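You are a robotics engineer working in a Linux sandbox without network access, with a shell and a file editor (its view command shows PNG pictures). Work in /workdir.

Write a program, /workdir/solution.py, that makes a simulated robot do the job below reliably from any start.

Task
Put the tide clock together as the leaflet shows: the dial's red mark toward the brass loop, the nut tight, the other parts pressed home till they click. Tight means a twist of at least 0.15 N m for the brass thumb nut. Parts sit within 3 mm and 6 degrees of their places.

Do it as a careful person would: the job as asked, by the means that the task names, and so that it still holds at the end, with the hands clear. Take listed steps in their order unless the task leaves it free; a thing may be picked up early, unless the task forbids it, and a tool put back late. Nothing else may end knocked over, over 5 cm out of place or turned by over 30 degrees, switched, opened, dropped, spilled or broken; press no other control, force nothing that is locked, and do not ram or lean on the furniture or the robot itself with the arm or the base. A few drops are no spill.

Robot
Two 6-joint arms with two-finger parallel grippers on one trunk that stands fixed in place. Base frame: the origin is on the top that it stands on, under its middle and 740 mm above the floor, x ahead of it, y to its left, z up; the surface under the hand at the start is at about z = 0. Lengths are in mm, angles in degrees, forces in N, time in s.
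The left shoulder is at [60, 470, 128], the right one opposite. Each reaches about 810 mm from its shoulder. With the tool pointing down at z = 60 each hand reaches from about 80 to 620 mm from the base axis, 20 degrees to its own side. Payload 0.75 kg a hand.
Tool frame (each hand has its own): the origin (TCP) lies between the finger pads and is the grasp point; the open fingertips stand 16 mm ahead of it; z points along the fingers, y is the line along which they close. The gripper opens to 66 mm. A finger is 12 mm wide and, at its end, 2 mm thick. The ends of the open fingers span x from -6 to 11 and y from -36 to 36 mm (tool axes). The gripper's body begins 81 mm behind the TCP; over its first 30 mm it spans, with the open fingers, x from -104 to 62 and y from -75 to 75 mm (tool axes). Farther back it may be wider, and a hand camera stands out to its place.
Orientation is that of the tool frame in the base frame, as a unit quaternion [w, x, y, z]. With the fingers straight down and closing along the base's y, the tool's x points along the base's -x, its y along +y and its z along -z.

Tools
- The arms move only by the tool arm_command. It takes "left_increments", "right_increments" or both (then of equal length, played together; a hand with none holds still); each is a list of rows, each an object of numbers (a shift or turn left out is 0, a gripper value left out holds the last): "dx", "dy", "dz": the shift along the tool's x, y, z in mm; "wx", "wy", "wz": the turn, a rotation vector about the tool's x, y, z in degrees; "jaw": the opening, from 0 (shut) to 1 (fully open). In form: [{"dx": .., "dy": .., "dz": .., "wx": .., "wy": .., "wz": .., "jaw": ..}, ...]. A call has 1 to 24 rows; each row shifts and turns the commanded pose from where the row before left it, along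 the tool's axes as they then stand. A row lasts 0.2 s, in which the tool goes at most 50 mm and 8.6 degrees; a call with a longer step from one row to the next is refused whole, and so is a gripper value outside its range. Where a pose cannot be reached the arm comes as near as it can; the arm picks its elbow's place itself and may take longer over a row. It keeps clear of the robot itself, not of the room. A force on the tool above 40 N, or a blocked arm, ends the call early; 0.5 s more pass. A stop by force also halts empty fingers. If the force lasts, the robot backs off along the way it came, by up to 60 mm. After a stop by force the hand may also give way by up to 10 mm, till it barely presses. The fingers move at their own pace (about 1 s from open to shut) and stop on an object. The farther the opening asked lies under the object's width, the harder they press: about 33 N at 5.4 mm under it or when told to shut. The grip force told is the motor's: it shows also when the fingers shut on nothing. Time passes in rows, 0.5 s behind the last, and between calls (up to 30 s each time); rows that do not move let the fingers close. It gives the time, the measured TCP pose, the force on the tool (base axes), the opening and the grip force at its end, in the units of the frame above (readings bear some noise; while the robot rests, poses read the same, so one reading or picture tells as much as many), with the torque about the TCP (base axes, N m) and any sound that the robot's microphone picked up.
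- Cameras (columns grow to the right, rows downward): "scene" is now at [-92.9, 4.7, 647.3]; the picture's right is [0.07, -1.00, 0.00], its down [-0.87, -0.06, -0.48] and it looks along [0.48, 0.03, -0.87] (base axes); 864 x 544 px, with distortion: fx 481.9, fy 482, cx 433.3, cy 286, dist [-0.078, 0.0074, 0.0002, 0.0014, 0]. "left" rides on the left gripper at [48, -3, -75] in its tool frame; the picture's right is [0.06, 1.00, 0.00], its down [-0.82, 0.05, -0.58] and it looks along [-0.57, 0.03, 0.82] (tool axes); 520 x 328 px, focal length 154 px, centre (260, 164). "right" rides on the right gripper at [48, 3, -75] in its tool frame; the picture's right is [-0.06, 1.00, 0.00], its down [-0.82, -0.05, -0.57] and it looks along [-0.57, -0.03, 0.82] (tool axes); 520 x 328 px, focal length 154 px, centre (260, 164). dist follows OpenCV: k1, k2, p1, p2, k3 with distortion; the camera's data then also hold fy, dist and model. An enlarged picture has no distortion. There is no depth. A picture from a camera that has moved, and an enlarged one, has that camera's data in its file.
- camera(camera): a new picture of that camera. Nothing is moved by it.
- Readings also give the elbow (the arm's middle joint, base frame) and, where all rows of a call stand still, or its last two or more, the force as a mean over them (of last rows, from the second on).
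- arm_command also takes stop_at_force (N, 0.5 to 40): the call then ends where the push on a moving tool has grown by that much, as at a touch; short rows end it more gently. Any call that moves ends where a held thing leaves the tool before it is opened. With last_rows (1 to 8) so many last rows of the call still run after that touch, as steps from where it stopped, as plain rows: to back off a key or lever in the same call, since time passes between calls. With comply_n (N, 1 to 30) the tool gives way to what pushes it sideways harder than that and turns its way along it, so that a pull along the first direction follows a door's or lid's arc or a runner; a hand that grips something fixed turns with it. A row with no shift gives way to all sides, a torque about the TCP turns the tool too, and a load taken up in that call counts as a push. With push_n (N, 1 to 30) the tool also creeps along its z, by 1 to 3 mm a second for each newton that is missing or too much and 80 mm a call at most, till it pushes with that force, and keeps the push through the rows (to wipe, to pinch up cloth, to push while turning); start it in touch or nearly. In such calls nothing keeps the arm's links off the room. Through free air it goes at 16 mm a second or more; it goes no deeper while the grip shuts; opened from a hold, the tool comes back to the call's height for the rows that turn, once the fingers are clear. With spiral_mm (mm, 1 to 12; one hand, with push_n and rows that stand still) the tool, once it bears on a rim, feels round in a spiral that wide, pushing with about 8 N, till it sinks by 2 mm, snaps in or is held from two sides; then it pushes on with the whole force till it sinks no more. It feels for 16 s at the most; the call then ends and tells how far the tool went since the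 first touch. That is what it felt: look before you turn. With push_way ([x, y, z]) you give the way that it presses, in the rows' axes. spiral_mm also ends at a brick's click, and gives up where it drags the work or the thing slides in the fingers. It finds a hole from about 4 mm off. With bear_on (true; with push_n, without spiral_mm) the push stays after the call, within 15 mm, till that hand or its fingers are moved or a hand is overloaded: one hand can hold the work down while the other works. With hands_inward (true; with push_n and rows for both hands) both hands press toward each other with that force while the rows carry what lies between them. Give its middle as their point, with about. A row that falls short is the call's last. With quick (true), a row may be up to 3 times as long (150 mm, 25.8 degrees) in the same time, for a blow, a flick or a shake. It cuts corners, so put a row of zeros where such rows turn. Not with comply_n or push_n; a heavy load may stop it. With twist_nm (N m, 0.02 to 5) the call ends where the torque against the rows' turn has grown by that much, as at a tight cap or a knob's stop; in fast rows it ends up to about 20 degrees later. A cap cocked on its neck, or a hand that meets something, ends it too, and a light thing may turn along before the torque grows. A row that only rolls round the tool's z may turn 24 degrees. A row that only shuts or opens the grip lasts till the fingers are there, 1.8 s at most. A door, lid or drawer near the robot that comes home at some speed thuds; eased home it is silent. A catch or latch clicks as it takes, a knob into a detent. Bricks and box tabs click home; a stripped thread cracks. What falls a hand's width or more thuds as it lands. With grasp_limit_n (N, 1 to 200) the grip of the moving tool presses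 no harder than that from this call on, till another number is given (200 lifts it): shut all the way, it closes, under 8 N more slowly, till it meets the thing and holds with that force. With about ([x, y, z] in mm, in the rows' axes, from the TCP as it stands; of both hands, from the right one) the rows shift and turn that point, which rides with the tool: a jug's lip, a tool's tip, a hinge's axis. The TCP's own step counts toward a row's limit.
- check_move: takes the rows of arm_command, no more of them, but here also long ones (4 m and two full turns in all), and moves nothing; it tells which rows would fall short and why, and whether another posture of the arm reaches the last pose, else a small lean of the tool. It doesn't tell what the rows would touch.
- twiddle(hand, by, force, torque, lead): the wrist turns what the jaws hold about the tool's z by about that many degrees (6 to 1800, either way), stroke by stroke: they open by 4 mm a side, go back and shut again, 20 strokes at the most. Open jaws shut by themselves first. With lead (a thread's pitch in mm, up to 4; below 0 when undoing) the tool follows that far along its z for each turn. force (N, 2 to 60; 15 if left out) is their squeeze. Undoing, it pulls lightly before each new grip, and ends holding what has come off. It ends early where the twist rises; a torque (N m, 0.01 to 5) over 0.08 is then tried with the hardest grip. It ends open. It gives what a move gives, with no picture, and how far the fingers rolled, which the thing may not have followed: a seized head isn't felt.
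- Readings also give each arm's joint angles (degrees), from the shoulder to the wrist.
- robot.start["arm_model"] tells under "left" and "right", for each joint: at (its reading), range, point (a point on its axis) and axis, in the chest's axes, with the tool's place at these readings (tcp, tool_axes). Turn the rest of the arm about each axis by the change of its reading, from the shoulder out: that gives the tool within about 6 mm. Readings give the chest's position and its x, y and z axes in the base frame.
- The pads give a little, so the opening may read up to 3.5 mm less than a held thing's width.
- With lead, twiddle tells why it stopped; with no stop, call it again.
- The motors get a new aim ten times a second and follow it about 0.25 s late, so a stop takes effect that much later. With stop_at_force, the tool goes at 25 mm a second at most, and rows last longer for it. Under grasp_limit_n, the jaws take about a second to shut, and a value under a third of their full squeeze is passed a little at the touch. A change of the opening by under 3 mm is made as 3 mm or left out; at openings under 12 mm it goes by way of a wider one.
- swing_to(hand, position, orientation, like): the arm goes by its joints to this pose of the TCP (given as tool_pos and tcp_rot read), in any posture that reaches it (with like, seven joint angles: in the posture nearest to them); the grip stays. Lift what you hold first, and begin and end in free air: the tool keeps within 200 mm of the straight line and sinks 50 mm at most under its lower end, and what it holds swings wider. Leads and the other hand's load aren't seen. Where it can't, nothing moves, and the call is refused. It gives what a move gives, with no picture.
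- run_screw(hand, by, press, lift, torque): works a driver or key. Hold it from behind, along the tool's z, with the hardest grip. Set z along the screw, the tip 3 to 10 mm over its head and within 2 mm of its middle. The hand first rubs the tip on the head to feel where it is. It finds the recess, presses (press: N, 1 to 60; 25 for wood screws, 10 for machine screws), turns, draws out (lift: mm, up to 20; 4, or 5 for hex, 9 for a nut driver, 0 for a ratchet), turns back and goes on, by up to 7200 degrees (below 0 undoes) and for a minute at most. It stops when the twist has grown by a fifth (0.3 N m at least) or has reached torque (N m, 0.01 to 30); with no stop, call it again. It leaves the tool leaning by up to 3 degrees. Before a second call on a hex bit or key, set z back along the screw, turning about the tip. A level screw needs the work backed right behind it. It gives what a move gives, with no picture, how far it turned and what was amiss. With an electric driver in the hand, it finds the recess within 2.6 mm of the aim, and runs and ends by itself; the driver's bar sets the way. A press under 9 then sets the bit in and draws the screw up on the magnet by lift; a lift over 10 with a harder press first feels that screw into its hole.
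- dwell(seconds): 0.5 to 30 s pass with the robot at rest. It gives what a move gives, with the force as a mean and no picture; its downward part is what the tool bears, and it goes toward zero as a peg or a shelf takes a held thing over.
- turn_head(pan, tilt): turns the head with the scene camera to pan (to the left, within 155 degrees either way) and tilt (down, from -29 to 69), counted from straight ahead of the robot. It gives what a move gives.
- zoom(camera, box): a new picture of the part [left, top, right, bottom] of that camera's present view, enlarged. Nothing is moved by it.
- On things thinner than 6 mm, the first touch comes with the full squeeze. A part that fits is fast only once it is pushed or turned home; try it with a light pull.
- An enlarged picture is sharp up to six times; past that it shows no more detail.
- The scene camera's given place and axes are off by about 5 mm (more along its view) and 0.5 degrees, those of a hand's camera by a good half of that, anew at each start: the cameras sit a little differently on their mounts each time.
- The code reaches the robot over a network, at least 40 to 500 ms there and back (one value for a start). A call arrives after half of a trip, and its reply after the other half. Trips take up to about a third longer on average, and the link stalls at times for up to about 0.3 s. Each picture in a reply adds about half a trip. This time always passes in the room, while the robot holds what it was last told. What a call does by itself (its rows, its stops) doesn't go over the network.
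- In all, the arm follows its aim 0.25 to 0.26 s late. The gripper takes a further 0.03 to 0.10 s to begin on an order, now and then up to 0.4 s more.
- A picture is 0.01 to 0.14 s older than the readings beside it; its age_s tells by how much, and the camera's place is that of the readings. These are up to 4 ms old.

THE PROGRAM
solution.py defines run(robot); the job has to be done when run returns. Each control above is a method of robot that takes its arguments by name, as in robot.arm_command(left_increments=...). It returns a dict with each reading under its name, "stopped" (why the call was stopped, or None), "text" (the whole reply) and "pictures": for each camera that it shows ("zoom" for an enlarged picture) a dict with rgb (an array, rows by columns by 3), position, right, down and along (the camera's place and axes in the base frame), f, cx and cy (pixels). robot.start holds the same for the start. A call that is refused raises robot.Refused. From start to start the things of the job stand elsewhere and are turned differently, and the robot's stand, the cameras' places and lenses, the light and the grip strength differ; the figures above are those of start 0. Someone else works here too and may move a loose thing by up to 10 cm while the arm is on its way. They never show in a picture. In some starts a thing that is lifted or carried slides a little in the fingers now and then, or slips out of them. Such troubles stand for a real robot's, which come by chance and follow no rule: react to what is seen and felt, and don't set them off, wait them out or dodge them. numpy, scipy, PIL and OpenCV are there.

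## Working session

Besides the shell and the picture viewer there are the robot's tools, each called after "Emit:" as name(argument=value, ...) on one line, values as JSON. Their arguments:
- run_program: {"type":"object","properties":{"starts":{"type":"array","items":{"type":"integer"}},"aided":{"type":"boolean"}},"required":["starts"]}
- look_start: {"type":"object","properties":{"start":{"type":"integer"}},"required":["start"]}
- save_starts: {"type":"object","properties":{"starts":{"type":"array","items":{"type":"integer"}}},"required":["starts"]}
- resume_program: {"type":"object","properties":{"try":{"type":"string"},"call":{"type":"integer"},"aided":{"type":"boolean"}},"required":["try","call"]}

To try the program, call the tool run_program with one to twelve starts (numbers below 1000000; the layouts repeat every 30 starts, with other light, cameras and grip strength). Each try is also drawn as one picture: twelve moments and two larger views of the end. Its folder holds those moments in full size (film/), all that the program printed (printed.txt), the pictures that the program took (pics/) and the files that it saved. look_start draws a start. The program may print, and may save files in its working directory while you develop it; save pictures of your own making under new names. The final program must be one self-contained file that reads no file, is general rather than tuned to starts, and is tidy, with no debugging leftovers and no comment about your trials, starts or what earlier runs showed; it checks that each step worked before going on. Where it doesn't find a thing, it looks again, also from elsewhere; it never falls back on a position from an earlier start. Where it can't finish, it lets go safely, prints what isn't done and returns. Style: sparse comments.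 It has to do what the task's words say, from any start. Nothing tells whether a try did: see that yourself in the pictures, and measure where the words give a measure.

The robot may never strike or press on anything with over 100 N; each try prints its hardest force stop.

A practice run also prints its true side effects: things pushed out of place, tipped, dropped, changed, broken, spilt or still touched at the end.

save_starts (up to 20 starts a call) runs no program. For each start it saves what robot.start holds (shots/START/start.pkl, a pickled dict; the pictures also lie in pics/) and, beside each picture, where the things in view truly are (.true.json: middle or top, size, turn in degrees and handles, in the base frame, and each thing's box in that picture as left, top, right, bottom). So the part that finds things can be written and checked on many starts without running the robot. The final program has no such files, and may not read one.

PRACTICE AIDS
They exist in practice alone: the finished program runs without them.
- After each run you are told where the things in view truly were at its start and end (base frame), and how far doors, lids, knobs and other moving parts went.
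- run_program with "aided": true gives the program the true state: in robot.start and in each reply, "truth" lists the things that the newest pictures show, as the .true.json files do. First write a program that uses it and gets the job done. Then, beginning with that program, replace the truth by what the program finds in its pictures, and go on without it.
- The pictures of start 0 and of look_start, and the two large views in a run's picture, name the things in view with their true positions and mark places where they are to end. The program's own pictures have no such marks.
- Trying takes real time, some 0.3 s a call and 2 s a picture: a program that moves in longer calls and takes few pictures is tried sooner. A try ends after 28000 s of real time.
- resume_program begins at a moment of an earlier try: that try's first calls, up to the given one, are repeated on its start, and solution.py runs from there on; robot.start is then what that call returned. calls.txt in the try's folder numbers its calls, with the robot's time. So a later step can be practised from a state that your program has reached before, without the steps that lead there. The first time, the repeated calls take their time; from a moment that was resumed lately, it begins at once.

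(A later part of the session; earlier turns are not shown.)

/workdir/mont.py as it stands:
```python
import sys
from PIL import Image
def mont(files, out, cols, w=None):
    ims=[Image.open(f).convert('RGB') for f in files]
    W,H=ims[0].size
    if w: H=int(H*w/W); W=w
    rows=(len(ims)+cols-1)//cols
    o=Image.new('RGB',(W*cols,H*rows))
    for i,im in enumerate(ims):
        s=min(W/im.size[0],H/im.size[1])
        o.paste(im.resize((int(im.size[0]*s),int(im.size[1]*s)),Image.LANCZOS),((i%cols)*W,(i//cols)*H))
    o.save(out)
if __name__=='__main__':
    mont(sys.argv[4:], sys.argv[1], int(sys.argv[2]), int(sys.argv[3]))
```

Emit:
run_program(starts=[3,10], aided=true)

```text
start 3: the program ran to its end; ended at 925 s after 936 calls; force stops 0; side effects: none; picture: runs/028_start3/film.png
truly, at the start (base frame, mm): tide clock case middle [348.0, 89.0, 21.0], turned -81.0 degrees; tide dial middle [380.0, 390.0, 6.0], turned 22.0 degrees; clock cell middle [119.0, 189.0, 7.0], turned -149.0 degrees; clock movement middle [286.0, 242.0, 23.0], turned -140.0 degrees; brass thumb nut middle [99.0, -3.0, 4.0], turned -82.0 degrees; red clock hand middle [148.0, -189.0, 6.0], turned 86.0 degrees; blue clock rim middle [341.0, -163.0, 9.0], turned -84.0 degrees; cell cradle middle [205.0, -65.0, 7.0], turned -90.0 degrees; leaflet middle [589.0, 70.0, 133.0], turned -90.0 degrees; green hopper middle [405.0, -325.0, 25.0], turned -90.0 degrees; white sleeve middle [310.0, -340.0, 11.0], turned -90.0 degrees; grounds tray middle [210.0, -359.0, 19.0], turned -180.0 degrees; cone burr middle [320.0, -420.0, 13.0], turned -90.0 degrees
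truly, at the end (base frame, mm): tide clock case middle [287.0, 74.0, 21.0], turned -101.0 degrees; tide dial middle [273.0, 77.0, 35.0], turned -101.0 degrees; brass thumb nut middle [272.0, 77.0, 45.0], turned -40.0 degrees; red clock hand middle [291.0, 74.0, 57.0], turned -101.0 degrees; blue clock rim middle [162.0, 167.0, 31.0], turned -102.0 degrees; grounds tray middle [210.0, -359.0, 19.0], turned -180.0 degrees; white sleeve middle [310.0, -340.0, 11.0], turned -90.0 degrees; cone burr middle [320.0, -420.0, 13.0], turned -90.0 degrees; green hopper middle [405.0, -325.0, 25.0], turned -90.0 degrees; cell cradle middle [205.0, -65.0, 7.0], turned -90.0 degrees; ring burr middle [410.0, -420.0, 10.0], turned -90.0 degrees; table mill box middle [370.0, -540.0, 95.0], turned -90.0 degrees
[3.0 -1.1 0.0 | -0.0 -0.0 -0.0] at [316.3 139.5   0. ] -0.0 BAD TRUE [162. 167.  -8.] -102.0 15
    look 434 left rim sup 0.06 mark 0.06 n 71 chi 1 [-3.2 -0.2 0.1 | -0.0 0.0 -0.0] at [47.7 19.2  0.1] -0.0 BAD TRUE [162. 167.  -8.] -102.0 15
    look 435 left rim sup 0.10 mark 0.10 n 62 chi 1 [-1.2 2.2 -0.1 | 0.0 -0.0 -0.0] at [104.3 -15.7  -0.1] -0.0 BAD TRUE [162. 167.  -8.] -102.0 15
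  ## survey left  rim call 917 t 910
    look 436 left rim sup 0.04 mark 0.04 n 56 chi 2 [-5.3 1.8 -0.1 | 0.0 0.0 0.0] at [316.3 142.3  -0.1] 0.0 BAD TRUE [162. 167.  -8.] -102.0 15
    look 437 left rim sup 0.27 mark 0.27 n 15 chi 2 [-3.0 1.0 0.0 | -0.0 0.0 0.0] at [149.1 147.2   0. ] 0.0 BAD TRUE [162. 167.  -8.] -102.0 15
    look 438 left rim sup 0.00 mark 0.00 n 0 chi 0 [0.0 0.0 0.0 | 0.0 0.0 0.0] at [169.4  98.2   0. ] 0.0 BAD TRUE [162. 167.  -8.] -102.0 15
  ## survey right  rim call 923 t 917
    look 439 right rim sup 0.19 mark 0.19 n 129 chi 1 [1.5 -0.9 0.1 | 0.0 -0.0 -0.0] at [194.1 189.    0.1] -0.0 BAD TRUE [162. 167.  -8.] -102.0 15
    look 440 right rim sup 0.07 mark 0.07 n 84 chi 1 [0.2 -0.2 -0.1 | -0.0 -0.0 -0.0] at [173.6  57.1  -0.1] -0.0 BAD TRUE [162. 167.  -8.] -102.0 15
    look 441 right rim sup 0.07 mark 0.07 n 125 chi 2 [5.1 1.1 0.2 | 0.0 -0.0 -0.1] at [120.6 328.    0.2] -0.1 BAD TRUE [162. 167.  -8.] -102.0 15
    look 442 right rim sup 0.15 mark 0.15 n 116 chi 13 [-12.3 -5.7 -0.9 | -0.1 0.0 0.2] at [136.5 204.5  -0.9] 0.2 BAD TRUE [162. 167.  -8.] -102.0 15
    look 443 right rim sup 0.06 mark 0.06 n 78 chi 1 [-4.2 0.8 0.1 | 0.0 0.0 0.1] at [ 63.1 289.8   0.1] 0.1 BAD TRUE [162. 167.  -8.] -102.0 15
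  ## survey right  rim call 930 t 921
    look 444 right rim sup 0.09 mark 0.09 n 44 chi 1 [2.6 0.1 0.1 | -0.0 -0.0 0.1] at [ 404.8 -389.9    0.1] 0.1 BAD TRUE [162. 167.  -8.] -102.0 15
    look 445 right rim sup 0.14 mark 0.14 n 180 chi 0 [0.4 1.0 -0.5 | -0.0 0.1 0.0] at [613.8  87.9  -0.5] 0.0 BAD TRUE [162. 167.  -8.] -102.0 15
    look 446 right rim sup 0.00 mark 0.00 n 140 chi 9 [-6.5 -10.1 0.1 | -0.0 0.0 -0.4] at [ 512.1 -276.3    0.1] -0.4 BAD TRUE [162. 167.  -8.] -102.0 15
    look 447 right rim sup 0.03 mark 0.03 n 149 chi 1 [-0.4 -3.9 0.1 | -0.0 -0.0 -0.1] at [ 461.  -243.3    0.1] -0.1 BAD TRUE [162. 167.  -8.] -102.0 15
    look 448 right rim sup 0.06 mark 0.06 n 180 chi 14 [-3.0 -14.7 -1.0 | -0.1 0.1 -0.3] at [470.2 149.2  -1. ] -0.3 BAD TRUE [162. 167.  -8.] -102.0 15
rim: the rim can't be found
Not done: the rim could not be fitted

start 10: the program ran to its end; ended at 741 s after 650 calls; force stops 0; side effects: none; picture: runs/028_start10/film.png
truly, at the start (base frame, mm): tide clock case middle [412.0, 14.0, 21.0], turned -95.0 degrees; tide dial middle [389.0, 299.0, 6.0], turned -155.0 degrees; clock cell middle [211.0, -35.0, 7.0], turned 105.0 degrees; clock movement middle [235.0, 68.0, 23.0], turned -44.0 degrees; brass thumb nut middle [229.0, 187.0, 4.0], turned -53.0 degrees; red clock hand middle [253.0, -208.0, 6.0], turned 96.0 degrees; blue clock rim middle [403.0, -197.0, 9.0], turned -87.0 degrees; cell cradle middle [255.0, -115.0, 7.0], turned -90.0 degrees; leaflet middle [639.0, 20.0, 133.0], turned -90.0 degrees; green hopper middle [455.0, -375.0, 25.0], turned -90.0 degrees; white sleeve middle [360.0, -390.0, 11.0], turned -90.0 degrees; grounds tray middle [260.0, -409.0, 19.0], turned -180.0 degrees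; cone burr middle [370.0, -470.0, 13.0], turned -90.0 degrees; ring burr middle [460.0, -470.0, 10.0], turned -90.0 degrees
truly, at the end (base frame, mm): tide clock case middle [400.0, 43.0, 21.0], turned -7.0 degrees; tide dial middle [399.0, 28.0, 35.0], turned -7.0 degrees; clock movement middle [398.0, 28.0, 35.0], turned -7.0 degrees; brass thumb nut middle [398.0, 28.0, 45.0], turned 147.0 degrees; red clock hand middle [417.0, 26.0, 57.0], turned -97.0 degrees; blue clock rim middle [398.0, 28.0, 46.0], turned -80.0 degrees; cell cradle middle [255.0, -115.0, 7.0], turned -90.0 degrees; leaflet middle [639.0, 20.0, 133.0], turned -90.0 degrees; green hopper middle [455.0, -375.0, 25.0], turned -90.0 degrees; white sleeve middle [360.0, -390.0, 11.0], turned -90.0 degrees; grounds tray middle [260.0, -409.0, 19.0], turned -180.0 degrees; cone burr middle [370.0, -470.0, 13.0], turned -90.0 degrees; ring burr middle [460.0, -470.0, 10.0], turned -90.0 degrees
p 0.43 mark 0.03 n 68 chi 1 [0.2 -0.4 -0.2 | -0.1 -0.0 -0.1] at [396.8  26.8  -0.1] -111.6 BAD TRUE [398.  28.   0.] -7.0 0
    look 173 right case sup 0.41 mark 0.03 n 68 chi 0 [0.2 -0.5 0.1 | -0.0 0.0 -1.0] at [396.7  26.7   0.1] -112.5 BAD TRUE [398.  28.   0.] -7.0 0
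rim: the case isn't where it was
  ## locate case call 627 t 703
    look 174 scene case sup 0.64 mark 0.12 n 59 chi 1 [0.0 0.0 -0.0 | -0.0 -0.0 -0.1] at [396.5  27.3   0. ] -111.6  TRUE [398.  28.   0.] -7.0 0
  ## press rim call 628 t 703
    look 175 right case sup 0.42 mark 0.03 n 69 chi 1 [-0.1 -0.5 -0.3 | -0.1 0.0 0.0] at [396.5  26.8  -0.3] -111.5 BAD TRUE [398.  28.   0.] -7.0 0
    look 176 right case sup 0.42 mark 0.05 n 69 chi 0 [-0.2 -0.8 -0.1 | -0.0 0.0 0.8] at [396.3  26.5  -0. ] -110.8 BAD TRUE [398.  28.   0.] -7.0 0
rim: the case isn't where it was
  ## locate case call 633 t 713
    look 177 scene case sup 0.63 mark 0.12 n 59 chi 1 [0.0 0.0 -0.0 | -0.0 -0.0 -0.0] at [396.5  27.3   0. ] -111.6  TRUE [398.  28.   0.] -7.0 0
  ## press rim call 634 t 713
    look 178 right case sup 0.43 mark 0.03 n 70 chi 2 [-0.0 -0.6 -0.3 | -0.1 0.0 -0.0] at [396.5  26.7  -0.2] -111.6 BAD TRUE [398.  28.   0.] -7.0 0
    look 179 right case sup 0.43 mark 0.05 n 69 chi 0 [-0.0 -0.7 -0.0 | -0.0 0.0 1.1] at [396.5  26.6  -0. ] -110.5 BAD TRUE [398.  28.   0.] -7.0 0
rim: the case isn't where it was
  ## locate case call 639 t 724
    look 180 scene case sup 0.66 mark 0.12 n 59 chi 1 [-0.0 -0.0 -0.0 | -0.0 -0.0 -0.0] at [396.5  27.3   0. ] -111.6  TRUE [398.  28.   0.] -7.0 0
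  ## press rim call 640 t 724
    look 181 right case sup 0.41 mark 0.00 n 66 chi 0 [-0.0 0.0 0.0 | -0.0 0.0 -0.0] at [396.5  27.3   0.1] -111.6 BAD TRUE [398.  28.   0.] -7.0 0
    look 182 right case sup 0.44 mark 0.05 n 68 chi 0 [0.0 0.0 0.0 | 0.0 0.0 -0.9] at [396.5  27.3   0.1] -112.5 BAD TRUE [398.  28.   0.] -7.0 0
rim: the case isn't where it was
  ## locate case call 646 t 735
    look 183 scene case sup 0.66 mark 0.12 n 59 chi 1 [-0.0 -0.0 -0.0 | -0.0 -0.0 -0.0] at [396.5  27.3   0. ] -111.6  TRUE [398.  28.   0.] -7.0 0
  ## press rim call 647 t 735
    look 184 right case sup 0.43 mark 0.03 n 68 chi 0 [-0.0 -0.3 -0.1 | -0.0 0.0 -0.0] at [396.5  27.   -0.1] -111.6 BAD TRUE [398.  28.   0.] -7.0 0
    look 185 right case sup 0.44 mark 0.05 n 68 chi 0 [-0.1 -0.3 0.0 | -0.0 0.0 0.2] at [396.5  27.    0.1] -111.4 BAD TRUE [398.  28.   0.] -7.0 0
rim: the case isn't where it was
Not done: the rim could not be fitted
```

```bash
cd /workdir && cat > s.sh <<'E'
#!/bin/bash
# summary of a run: s.sh folder
grep -v -E "^      (step|roll)|^    look .* (scene|left|right) .*TRUE" $1/printed.txt | grep -v -E "^    look|locate|CHECKPOINT|## (withdraw|release|approach|survey)|^    held" | cut -c1-${2:-150}
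E
chmod +x s.sh; ./s.sh runs/028_start3 | head -150
```

```text
===== cell
  ## bring cell call 27 t 8
    plan cell [122. 185.] -> [386.  89.] cost 0.4 left lean 0 twists [71, 16] span 486
  ## pick left cell  call 27 t 8
  ## gauge left case call 27 t 8
cell: the case isn't where it was
  ## bring cell call 41 t 35
    plan cell [120. 185.] -> [330.  74.] cost 0.3 left lean 0 twists [69, 5] span 473
  ## pick left cell  call 41 t 35
  ## gauge left case call 41 t 35
    grasp cell 12.7 [0.2 -0.7 0.1 | 0.4 -0.2 -0.1]
  ## insert left cell call 63 t 78
    >> 80 arm_command heard: snap
  DONE cell miss [ 0.37  1.11  1.96 -0.76] call 91 t 113 real 112
===== movement
  ## bring movement call 94 t 113
    plan movement [286. 238.] -> [280.  65.] cost 0.0 left lean 0 twists [3, 17] span 479
  ## pick left movement  call 94 t 113
    grasp movement 52.8 [-0.0 0.1 0.2 | 0.4 0.5 0.0]
  ## insert left movement call 106 t 130
    >> 126 arm_command heard: snap
  DONE movement miss [ 0.43 -0.66  2.28 -0.09] call 137 t 167 real 155
===== dial
  ## bring dial call 140 t 167
    plan dial [380. 387.] -> [280.  66.] cost 1.0 left lean 0 twists [52, 106] span 487
  ## pick left dial  call 140 t 167
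    grasp dial 23.1 [-0.0 -0.0 -0.5 | -0.1 0.6 -0.0]
  ## insert left dial call 151 t 183
  DONE dial miss [0.49 1.34 2.41 0.  ] call 194 t 240 real 223
===== nut
  ## bring nut call 197 t 240
    plan nut [99. -7.] -> [281.  66.] cost 0.5 left lean 0 twists [-66, -123] span 486
  ## pick left nut  call 197 t 240
    grasp nut 26.8 [0.6 -0.8 -0.7 | 0.1 0.1 -0.1]
  ## insert left nut call 209 t 258
  ## screw left call 227 t 281
  ## take_nut left call 230 t 284
    grasp nut 26.1 [0.4 -0.8 -0.7 | 0.2 -0.2 -0.2]
  ## take_nut left call 242 t 299
    grasp nut 26.1 [0.3 -0.3 -0.6 | -0.2 0.5 0.2]
  ## take_nut left call 252 t 314
    grasp nut 26.4 [-0.1 0.1 -0.7 | 0.3 1.0 -0.6]
  ## take_nut left call 260 t 326
    grasp nut 26.5 [-0.0 -0.0 0.1 | 0.2 1.0 -0.4]
  ## take_nut left call 268 t 339
    grasp nut 26.6 [-0.0 0.6 0.4 | 0.6 1.0 -1.0]
  ## take_nut left call 276 t 351
    grasp nut 26.7 [0.2 -0.4 -0.4 | 0.1 0.8 -0.0]
  ## take_nut left call 290 t 370
    grasp nut 26.6 [0.2 -0.4 0.5 | 0.6 0.8 -1.1]
  ## fasten_nut call 310 t 394
  ## take_nut left call 315 t 404
    grasp nut 26.4 [-0.3 0.2 0.2 | 0.4 0.7 -0.0]
  ## tighten left  call 330 t 420
  DONE nut miss [ 0.72 -2.22  0.03  0.  ] call 353 t 444 real 424
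===== hand
  ## bring hand call 356 t 444
    plan hand [ 167. -194.] -> [273.  74.] cost 4.1 right lean 10 twists [42, -117] span 585
  ## pick right hand  call 356 t 444
  ## gauge right rim call 356 t 444
    grasp hand 13.6 [0.6 -0.5 0.6 | -0.4 -0.4 -0.2]
  ## insert right hand call 376 t 481
    >> 415 arm_command heard: snap
  DONE hand miss [ 1.   -2.3   0.75 -0.45] call 427 t 549 real 513
===== rim
  ## bring rim call 430 t 549
    plan rim [ 340. -166.] -> [271.  74.] cost 0.2 right lean 0 twists [22, 49] span 547
  ## pick right rim  call 430 t 549
    grasp rim 9.9 [-0.7 -0.5 0.1 | -0.2 0.2 0.3]
rim: the rim can't be made out in the fingers
  ## set_down right rim  call 446 t 571
rim: the rim can't be made out in the fingers
  ## set_down right rim  call 452 t 578
rim: the rim can't be found
rim: the rim can't be found
rim: the rim can't be found
rim: the rim can't be found
rim: the rim can't be found
rim: the rim can't be found
rim: the rim can't be found
rim: the rim can't be found
Not done: the rim could not be fitted
```

View /workdir/runs/028_start3/film.png

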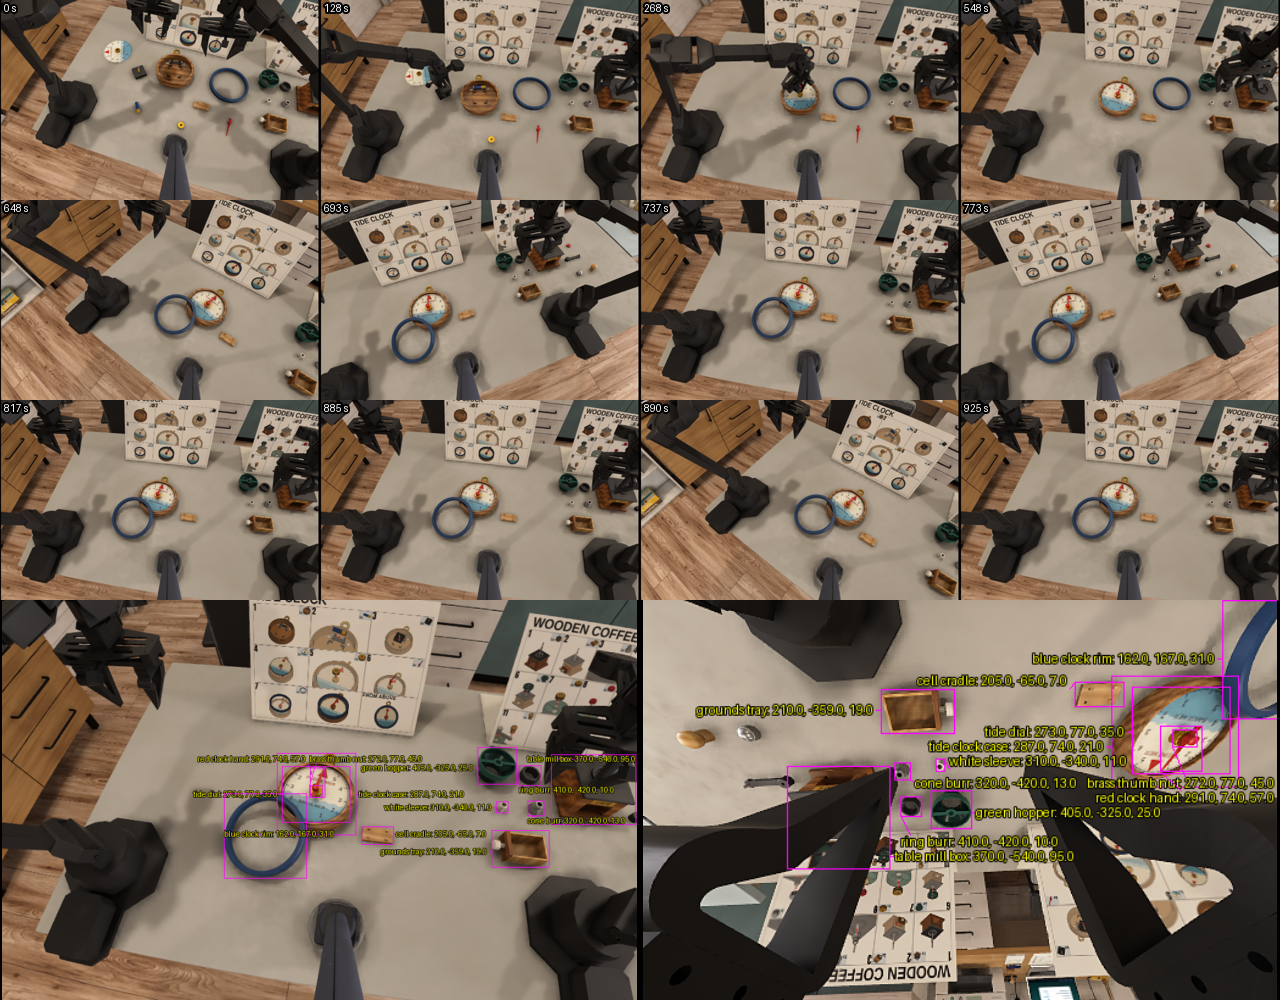

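```bash
cd /workdir && grep -n "===== rim" runs/028_start3/printed.txt; awk '/===== rim/{f=1} f' runs/028_start3/printed.txt | cut -c1-190 | head -48; ./s.sh runs/028_start10 | head -90
```

```text
423:===== rim
===== rim
CHECKPOINT rim call 427
  ## locate case call 428 t 549
    look 131 scene case sup 0.96 mark 0.97 n 126 chi 0 [0.0 -0.0 0.0 | -0.0 -0.0 -0.0] at [271.4  74.4  -0. ] -100.8  TRUE [272.  77.   0.] -101.0 0
  ## locate rim call 429 t 549
    look 132 scene rim sup 0.98 mark 0.98 n 180 chi 1 [-0.1 0.0 0.1 | -0.0 0.0 -0.0] at [ 339.9 -166.3    0.1] -0.0  TRUE [ 341. -163.    0.] -84.0 0
  ## bring rim call 430 t 549
    plan rim [ 340. -166.] -> [271.  74.] cost 0.2 right lean 0 twists [22, 49] span 547
  ## pick right rim  call 430 t 549
    look 133 right rim sup 1.00 mark 1.00 n 131 chi 2 [-0.1 -0.7 -0.4 | -0.1 -0.1 0.1] at [ 339.8 -167.    -0.4] 0.1  TRUE [ 341. -163.    0.] -84.0 0
    look 134 right rim sup 0.88 mark 0.88 n 76 chi 3 [-0.1 0.4 0.2 | 0.1 -0.0 -0.0] at [ 339.6 -165.9    0.2] -0.0  TRUE [ 341. -163.    0.] -84.0 0
      step 437 r [0.2 1.1 0.7 | 0.3 0.0 -0.1] z 25.5 F [-1.1 -1.3  1.6]
      step 438 r [-0.8 -0.1 0.1 | -0.2 0.3 0.5] z 22.8 F [0.9 0.2 1.5]
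      step 439 r [-1.2 -0.1 -0.1 | -0.1 0.4 -0.1] z 22.6 F [ 0.2 -0.7 -0.6]
      step 440 r [-0.4 -0.3 0.0 | -0.2 0.1 0.3] z 22.8 F [1.3 1.  0.1]
    grasp rim 9.9 [-0.7 -0.5 0.1 | -0.2 0.2 0.3]
    look 135 right rim sup 0.48 mark 0.48 n 52 chi 20 [-2.5 -1.7 -6.6 | -1.5 -0.7 0.7] at [ 333.5 -170.6   15.5] 0.6 BAD TRUE [ 332. -168.   12.] -80.0 3
    look 136 right rim sup 0.42 mark 0.42 n 40 chi 3 [-2.6 -0.3 -0.5 | 3.5 0.1 1.1] at [ 333.5 -169.2   21.5] 1.1 BAD TRUE [ 332. -168.   12.] -80.0 3
rim: the rim can't be made out in the fingers
  ## set_down right rim  call 446 t 571
    look 137 right rim sup 0.23 mark 0.23 n 31 chi 4 [-1.3 0.3 8.6 | 8.6 -5.2 1.7] at [125.9 158.9  88.1] 2.4 BAD TRUE [122. 158.  65.] -79.0 5
    look 138 right rim sup 0.21 mark 0.21 n 43 chi 1 [-1.0 -0.0 1.5 | 0.5 -2.8 0.5] at [126.2 158.6  81. ] 1.3 BAD TRUE [122. 158.  65.] -79.0 5
rim: the rim can't be made out in the fingers
  ## set_down right rim  call 452 t 578
    look 139 right rim sup 0.64 mark 0.64 n 42 chi 1 [-6.9 0.3 0.7 | 0.8 -0.4 2.9] at [149.  168.   78.8] -16.9  TRUE [149. 169.  64.] -99.0 5
    held [6.9 0.3 -0.7 | -0.8 -0.4 -2.9] w 9.6
      step 457 r [-3.6 1.3 2.5 | 1.2 0.1 0.1] z 29.1 F [-1.4  0.1  1.6]
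      step 458 r [-3.6 0.7 2.4 | 1.0 -0.1 0.2] z 29.0 F [-1.7  2.   2.9]
      step 459 r [-3.0 -0.4 2.5 | 0.7 -0.3 0.4] z 29.0 F [-2.4 -2.3  2.5]
      step 460 r [-1.1 1.8 3.7 | 1.4 -0.4 0.2] z 30.2 F [-1.7 -0.5  2.5]
      step 461 r [-1.6 1.2 2.3 | 1.1 -0.3 0.2] z 30.0 F [-1.3  1.7  4.5]
      step 462 r [-1.3 -1.0 2.2 | 0.7 -0.3 0.1] z 29.7 F [-2.   3.9  6.1]
  ## locate case call 468 t 603
    look 140 scene case sup 0.92 mark 0.97 n 121 chi 0 [0.0 -0.0 -0.0 | -0.0 -0.0 -0.0] at [271.3  74.4  -0.1] -100.8  TRUE [272.  77.   0.] -101.0 0
  ## locate rim call 469 t 603
    look 141 scene rim sup 0.13 mark 0.13 n 145 chi 27 [13.0 -6.3 -0.0 | -0.0 -0.0 -0.3] at [166.7 167.7  -0. ] -19.4 BAD TRUE [162. 167.  -8.] -102.0 15
    look 142 scene rim sup 0.17 mark 0.17 n 142 chi 10 [20.0 -6.6 -0.0 | 0.0 -0.0 -0.1] at [173.7 167.4  -0. ] -19.1 BAD TRUE [162. 167.  -8.] -102.0 15
  ## survey scene  rim call 472 t 603
    look 143 scene rim sup 0.20 mark 0.20 n 147 chi 0 [-0.4 0.5 0.0 | 0.0 0.0 0.0] at [166.5 168.4   0. ] 0.0 BAD TRUE [162. 167.  -8.] -102.0 15
    look 144 scene rim sup 0.04 mark 0.04 n 132 chi 0 [-0.4 0.3 0.0 | -0.0 0.0 0.0] at [172.4   9.3   0. ] 0.0 BAD TRUE [162. 167.  -8.] -102.0 15
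    look 145 scene rim sup 0.01 mark 0.01 n 114 chi 0 [-0.3 0.1 -0.0 | -0.0 -0.0 0.0] at [197.4 107.   -0. ] 0.0 BAD TRUE [162. 167.  -8.] -102.0 15
    look 146 scene rim sup 0.02 mark 0.02 n 180 chi 0 [-1.0 0.6 -0.0 | 0.0 0.0 -0.0] at [ 514.  -263.1   -0. ] -0.0 BAD TRUE [162. 167.  -8.] -102.0 15
    look 147 scene rim sup 0.03 mark 0.03 n 137 chi 0 [0.9 -1.1 0.0 | 0.0 -0.0 0.0] at [ 454.9 -426.2    0. ] 0.0 BAD TRUE [162. 167.  -8.] -102.0 15
  ## survey scene  rim call 479 t 608
    look 148 scene rim sup 0.22 mark 0.22 n 146 chi 0 [-1.2 -0.0 0.0 | -0.0 0.0 0.0] at [167.7 166.4   0. ] 0.0 BAD TRUE [162. 167.  -8.] -102.0 15
    look 149 scene rim sup 0.04 mark 0.04 n 137 chi 1 [1.8 0.3 0.0 | -0.0 -0.0 0.0] at [170.    6.7   0. ] 0.0 BAD TRUE [162. 167.  -8.] -102.0 15
    look 150 scene rim sup 0.02 mark 0.02 n 110 chi 0 [-0.7 1.3 -0.0 | 0.0 -0.0 0.0] at [203.5  90.   -0. ] 0.0 BAD TRUE [162. 167.  -8.] -102.0 15
    look 151 scene rim sup 0.02 mark 0.02 n 179 chi 1 [-2.6 -2.1 -0.0 | 0.0 0.0 -0.1] at [ 513.6 -265.4   -0. ] -0.1 BAD TRUE [162. 167.  -8.] -102.0 15
===== cell
  ## bring cell call 27 t 7
    plan cell [210. -36.] -> [446.  10.] cost 3.8 left lean 0 twists [1, -143] span 565
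  ## pick left cell  call 27 t 7
  ## gauge left case call 27 t 7
    grasp cell 12.5 [0.6 -1.1 -0.1 | -0.0 -0.1 0.0]
  ## insert left cell call 47 t 47
    >> 71 arm_command heard: snap
  DONE cell miss [0.15 1.05 0.9  0.2 ] call 82 t 89 real 94
===== movement
  ## bring movement call 85 t 89
    plan movement [233.  68.] -> [396.  13.] cost 0.9 left lean 10 twists [-30, 45] span 554
  ## pick left movement  call 85 t 89
    grasp movement 52.8 [0.1 -0.4 0.5 | 0.4 0.1 -0.3]
  ## insert left movement call 97 t 105
    >> 125 arm_command heard: snap
  DONE movement miss [ 0.33 -0.79  2.42  0.14] call 136 t 148 real 142
===== dial
  ## bring dial call 139 t 148
    plan dial [388. 298.] -> [396.  14.] cost 1.1 left lean 10 twists [46, -53] span 566
  ## pick left dial  call 139 t 148
    grasp dial 23.1 [-0.8 0.7 -0.2 | 0.6 0.6 -0.4]
  ## insert left dial call 156 t 169
  DONE dial miss [ 0.65  0.09  0.21 -0.29] call 210 t 232 real 221
===== nut
  ## bring nut call 213 t 232
    plan nut [227. 187.] -> [395.  15.] cost 1.9 left lean 0 twists [-1, -119] span 586
  ## pick left nut  call 213 t 232
    grasp nut 26.6 [0.4 -0.2 0.0 | 0.2 0.0 -0.0]
  ## insert left nut call 225 t 246
  ## screw left call 244 t 267
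  ## take_nut left call 248 t 274
    grasp nut 26.2 [-0.5 1.0 0.1 | 0.5 0.2 0.1]
  ## take_nut left call 259 t 288
    grasp nut 26.2 [0.2 -0.3 1.2 | 0.5 0.2 -0.0]
  ## take_nut left call 272 t 303
    grasp nut 26.3 [0.0 0.1 0.3 | 0.7 0.9 -0.1]
  ## take_nut left call 290 t 323
    grasp nut 26.4 [0.0 0.1 -0.2 | 0.5 0.4 0.0]
  ## take_nut left call 303 t 338
    grasp nut 26.7 [0.5 -0.7 1.2 | 0.5 0.4 -0.0]
  ## take_nut left call 321 t 359
    grasp nut 26.7 [-0.4 -0.2 -0.6 | 0.1 0.1 0.0]
  ## fasten_nut call 345 t 388
  ## take_nut left call 350 t 396
    grasp nut 26.6 [0.3 -0.4 0.6 | 0.2 -0.3 -0.0]
  ## tighten left  call 364 t 407
  DONE nut miss [0.14 0.03 0.1  0.  ] call 400 t 438 real 432
===== hand
  ## bring hand call 403 t 438
    plan hand [ 269. -207.] -> [396.  27.] cost 4.6 right lean 18 twists [18, -131] span 569
  ## pick right hand  call 403 t 438
  ## gauge right rim call 403 t 438
    grasp hand 13.6 [-0.5 0.2 0.2 | -0.3 0.3 0.0]
  ## insert right hand call 423 t 470
    >> 466 arm_command heard: snap
  DONE hand miss [ 0.3   0.17  0.86 -0.01] call 478 t 535 real 523
===== rim
  ## bring rim call 481 t 535
    plan rim [ 401. -197.] -> [396.  28.] cost 0.2 right lean 0 twists [30, 49] span 560
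  ## pick right rim  call 481 t 535
    grasp rim 10.7 [1.0 0.1 -0.2 | -0.3 0.2 0.0]
  ## insert right rim call 492 t 549
    >> 495 arm_command stopped in row 6 (right hand): the held thing left the tool; the commanded pose is now the measured one
rim: stopped in row 6 (right hand): the held thing left the tool; the commanded pose is now the measured one
  ## bring rim call 502 t 559
    plan rim [ 407. -163.] -> [396.  28.] cost 0.3 right lean 0 twists [34, 49] span 560
  ## pick right rim  call 502 t 559
    grasp rim 10.5 [0.5 -0.0 0.4 | -0.1 0.2 -0.1]
  ## insert right rim call 520 t 582
  ## bring rim call 563 t 622
    plan rim [396.  28.] -> [396.  27.] cost 0.0 left lean 0 twists [-15, -15] span 553
  ## pick left rim  call 563 t 622
    grasp rim 10.6 [-1.6 0.6 0.2 | 0.7 1.0 0.0]
  ## insert left rim call 577 t 639
  ## press rim call 610 t 671
rim: the case isn't where it was
  ## press rim call 616 t 682
rim: the case isn't where it was
  ## press rim call 622 t 692
rim: the case isn't where it was
  ## press rim call 628 t 703
rim: the case isn't where it was
  ## press rim call 634 t 713
rim: the case isn't where it was
  ## press rim call 640 t 724
rim: the case isn't where it was
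  ## press rim call 647 t 735
rim: the case isn't where it was
Not done: the rim could not be fitted
```

```bash
cd /workdir && r=runs/028_start3; python3 mont.py v/a.png 3 520 $r/L133.jpg $r/L134.jpg $r/L135.jpg $r/L136.jpg $r/L137.jpg $r/L138.jpg $r/L139.jpg $r/L141.jpg $r/L143.jpg; awk '/===== nut/{f=1} f' runs/028_start10/printed.txt | cut -c1-170 | awk '/fasten_nut/{f=1} f' | head -75
```

```text
  ## fasten_nut call 345 t 388
    look 97 left case sup 0.55 mark 0.00 n 94 chi 0 [-0.1 0.1 -0.1 | 0.0 0.0 -0.0] at [396.3  26.3  -0.1] -95.7  TRUE [398.  27.   0.] -6.0 0
    look 98 left dial sup 0.66 mark 0.00 n 149 chi 6 [-0.5 0.5 -0.0 | -0.1 -0.1 0.2] at [396.6  26.4  28.9] -95.7  TRUE [399.  27.  29.] -7.0 0
    look 99 left nut sup 0.61 mark 0.61 n 97 chi 2 [-0.0 -0.2 -0.0 | -0.0 -0.1 0.0] at [396.5  26.3  41.6] -95.4  TRUE [399.  27.  42.] -8.0 0
  ## take_nut left call 350 t 396
      roll 351 -9 twist -170 tq -0.070 F [ 1.9 -2.5 -0.5] z 54.9 w 38.7
      roll 352 4 twist -166 tq 0.050 F [ 1.9 -2.4 -0.1] z 55.1 w 38.7
      roll 353 4 twist -162 tq 0.060 F [ 4.  -6.  -0.8] z 55.0 w 38.7
      roll 354 4 twist -158 tq 0.020 F [ 0.8 -0.4 -0.6] z 55.2 w 38.7
    look 100 left case sup 0.39 mark 0.00 n 59 chi 0 [-0.2 0.1 -0.1 | 0.0 0.0 -0.0] at [396.1  26.4  -0.1] -95.4 BAD TRUE [398.  27.   0.] -6.0 0
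    look 101 left case sup 0.39 mark 0.00 n 59 chi 0 [-0.2 0.2 -0.2 | 0.0 0.0 0.0] at [396.1  26.5  -0.1] -95.4 BAD TRUE [398.  27.   0.] -6.0 0
    look 102 scene case sup 0.91 mark 0.00 n 45 chi 0 [0.0 -0.1 -0.0 | 0.0 -0.0 0.0] at [396.3  26.2   0. ] -95.4  TRUE [398.  27.   0.] -6.0 0
    look 103 left nut sup 0.72 mark 0.72 n 96 chi 2 [-0.2 -0.1 0.1 | -0.1 -0.0 -0.0] at [396.3  26.2  41.7] -95.4  TRUE [399.  27.  42.] -8.0 0
      step 359 l [0.1 0.6 0.2 | 0.3 0.0 -0.0] z 53.6 F [ 3.  -4.5  0.1]
      step 360 l [-0.6 -0.7 0.2 | -0.1 0.2 0.3] z 53.6 F [ 0.4 -0.7  0.8]
      step 361 l [0.9 1.6 0.6 | 0.6 -0.2 0.2] z 54.0 F [-1.1  1.  -0.9]
      step 362 l [-0.7 -0.7 0.6 | 0.1 0.1 0.2] z 54.0 F [-3.   3.7 -1.2]
      step 363 l [0.1 0.1 0.6 | 0.4 -0.1 0.1] z 54.0 F [-0.2  0.4  0. ]
    grasp nut 26.6 [0.3 -0.4 0.6 | 0.2 -0.3 -0.0]
  ## tighten left  call 364 t 407
      roll 366 10 twist -150 tq 0.091 F [-1.2  0.3  3.8] z 54.0 w 26.6
      roll 367 10 twist -141 tq 0.060 F [-1.4  0.5  3.9] z 54.0 w 26.6
      roll 368 10 twist -131 tq 0.080 F [ 0.6 -0.6  4.4] z 53.9 w 26.6
      roll 369 10 twist -120 tq 0.081 F [-0.3  0.8  5. ] z 53.9 w 26.6
      roll 370 10 twist -111 tq 0.040 F [-0.3  0.3  4.1] z 53.9 w 26.6
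      roll 371 10 twist -100 tq 0.031 F [-0.7  1.1  3.4] z 53.8 w 26.5
      roll 372 10 twist -91 tq 0.053 F [-0.5  0.4  2.5] z 53.8 w 26.5
      roll 373 10 twist -80 tq 0.062 F [-0.2  1.4  2.7] z 53.7 w 26.5
      roll 374 10 twist -71 tq 0.043 F [-2.1  3.2  3.2] z 53.7 w 26.5
      roll 375 10 twist -60 tq 0.074 F [-0.9  0.9  2.8] z 53.6 w 26.5
      roll 376 10 twist -50 tq 0.054 F [-0.3  0.9  3.2] z 53.6 w 26.5
      roll 377 10 twist -40 tq 0.085 F [-1.3  0.9  1.9] z 53.5 w 26.5
      roll 378 10 twist -30 tq 0.054 F [0.7 0.1 3.4] z 53.5 w 26.5
      roll 379 10 twist -21 tq 0.073 F [ 1.6 -3.6  7.5] z 53.5 w 26.5
      roll 380 10 twist -11 tq 0.013 F [ 1.4 -2.4  6.3] z 53.3 w 26.5
      roll 381 10 twist -0 tq 0.093 F [0.2 0.8 3.1] z 53.3 w 26.5
      roll 382 10 twist 10 tq 0.082 F [ 1.5 -1.7  4.8] z 53.3 w 26.5
      roll 383 10 twist 19 tq 0.093 F [ 1.4 -3.5  4.9] z 53.2 w 26.5
      roll 384 10 twist 29 tq 0.130 F [ 1.  -2.3  6.6] z 53.2 w 26.5
      roll 385 10 twist 39 tq 0.140 F [-0.9 -2.1  5.2] z 53.0 w 26.2
      roll 386 4 twist 43 tq 0.169 F [ 2.1 -3.9  7. ] z 52.9 w 26.1
      roll 387 4 twist 48 tq 0.090 F [-1.7  1.   0.5] z 52.9 w 26.1
      roll 388 4 twist 51 tq 0.229 F [ 1.3 -2.4  8.6] z 52.8 w 26.1
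      roll 389 4 twist 55 tq 0.311 F [-1.6  1.5  3.2] z 52.8 w 26.1
  ## release left nut call 390 t 428
  ## withdraw left nut call 391 t 429
    look 104 left case sup 0.62 mark 0.00 n 95 chi 1 [-0.7 0.6 0.1 | -0.0 0.0 -0.0] at [395.6  26.8   0.1] -95.4  TRUE [397.  28.   0.] -7.0 0
    look 105 left nut sup 0.64 mark 0.64 n 97 chi 3 [-0.2 0.0 0.0 | 0.1 -0.1 0.1] at [395.7  27.   41.2] -95.4  TRUE [398.  28.  41.] 147.0 0
  ## locate case call 399 t 438
    look 106 scene case sup 0.65 mark 0.00 n 124 chi 0 [-0.1 0.0 0.0 | -0.0 -0.0 -0.0] at [395.5  26.7   0. ] -95.4  TRUE [397.  28.   0.] -7.0 0
  DONE nut miss [0.14 0.03 0.1  0.  ] call 400 t 438 real 432
===== hand
CHECKPOINT hand call 400
  ## locate case call 401 t 438
    look 107 scene case sup 0.66 mark 0.00 n 124 chi 0 [-0.0 0.0 0.0 | -0.0 -0.0 -0.0] at [395.5  26.8   0. ] -95.4  TRUE [397.  28.   0.] -7.0 0
  ## locate hand call 402 t 438
    look 108 scene hand sup 0.89 mark 0.89 n 96 chi 1 [0.0 0.0 0.0 | -0.0 -0.0 -0.0] at [ 269.  -207.2    0. ] 96.3  TRUE [ 272. -206.    0.] 96.0 0
  ## bring hand call 403 t 438
    plan hand [ 269. -207.] -> [396.  27.] cost 4.6 right lean 18 twists [18, -131] span 569
  ## pick right hand  call 403 t 438
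  ## gauge right rim call 403 t 438
    look 109 right rim sup 1.00 mark 1.00 n 156 chi 0 [4.9 2.8 1.5 | 0.5 -0.7 -0.1] at [ 405.2 -195.1    1.5] -0.1  TRUE [ 403. -197.    0.] -87.0 0
    look 110 right rim sup 0.99 mark 0.99 n 160 chi 0 [-0.4 -0.1 0.0 | -0.1 0.1 -0.1] at [ 400.3 -197.9    0. ] -0.1  TRUE [ 403. -197.    0.] -87.0 0
    look 111 right rim sup 0.99 mark 0.99 n 136 chi 1 [-0.4 0.7 -0.2 | 0.1 -0.0 -1.6] at [ 400.3 -197.1   -0.1] -1.5  TRUE [ 403. -197.    0.] -87.0 0
    look 112 right hand sup 0.83 mark 0.83 n 98 chi 2 [0.7 -0.5 0.1 | 0.0 -0.1 0.5] at [ 269.9 -207.6    0.1] 96.8  TRUE [ 272. -206.    0.] 96.0 0
    look 113 right hand sup 0.90 mark 0.90 n 98 chi 1 [-0.0 0.1 0.0 | -0.0 -0.1 0.0] at [ 269.7 -206.9    0. ] 96.4  TRUE [ 272. -206.    0.] 96.0 0
      step 418 r [-0.3 -0.8 -1.0 | -0.3 0.2 0.0] z 19.7 F [-1.6 -1.5  0.6]
      step 419 r [-0.8 -0.3 0.8 | -0.3 0.3 0.0] z 19.5 F [-1.  -2.2 -0.1]
      step 420 r [-0.2 0.5 -0.2 | -0.1 -0.0 0.0] z 18.5 F [-0.6  0.5  0.6]
    grasp hand 13.6 [-0.5 0.2 0.2 | -0.3 0.3 0.0]
    look 114 right hand sup 0.88 mark 0.88 n 78 chi 3 [0.5 -0.0 -0.7 | -0.0 -1.2 -0.4] at [ 268.5 -208.5   24.1] 96.1  TRUE [ 271. -208.   25.] 96.0 0
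    held [-0.6 -0.2 0.5 | 0.4 -1.0 0.5] w 13.6
  ## insert right hand call 423 t 470
  ## approach right hand call 423 t 470
    look 115 right case sup 0.71 mark 0.00 n 70 chi 1 [-0.2 0.2 1.0 | 0.1 -0.0 -0.0] at [395.7  27.3   1.1] -95.3  TRUE [397.  28.   0.] -7.0 0
```

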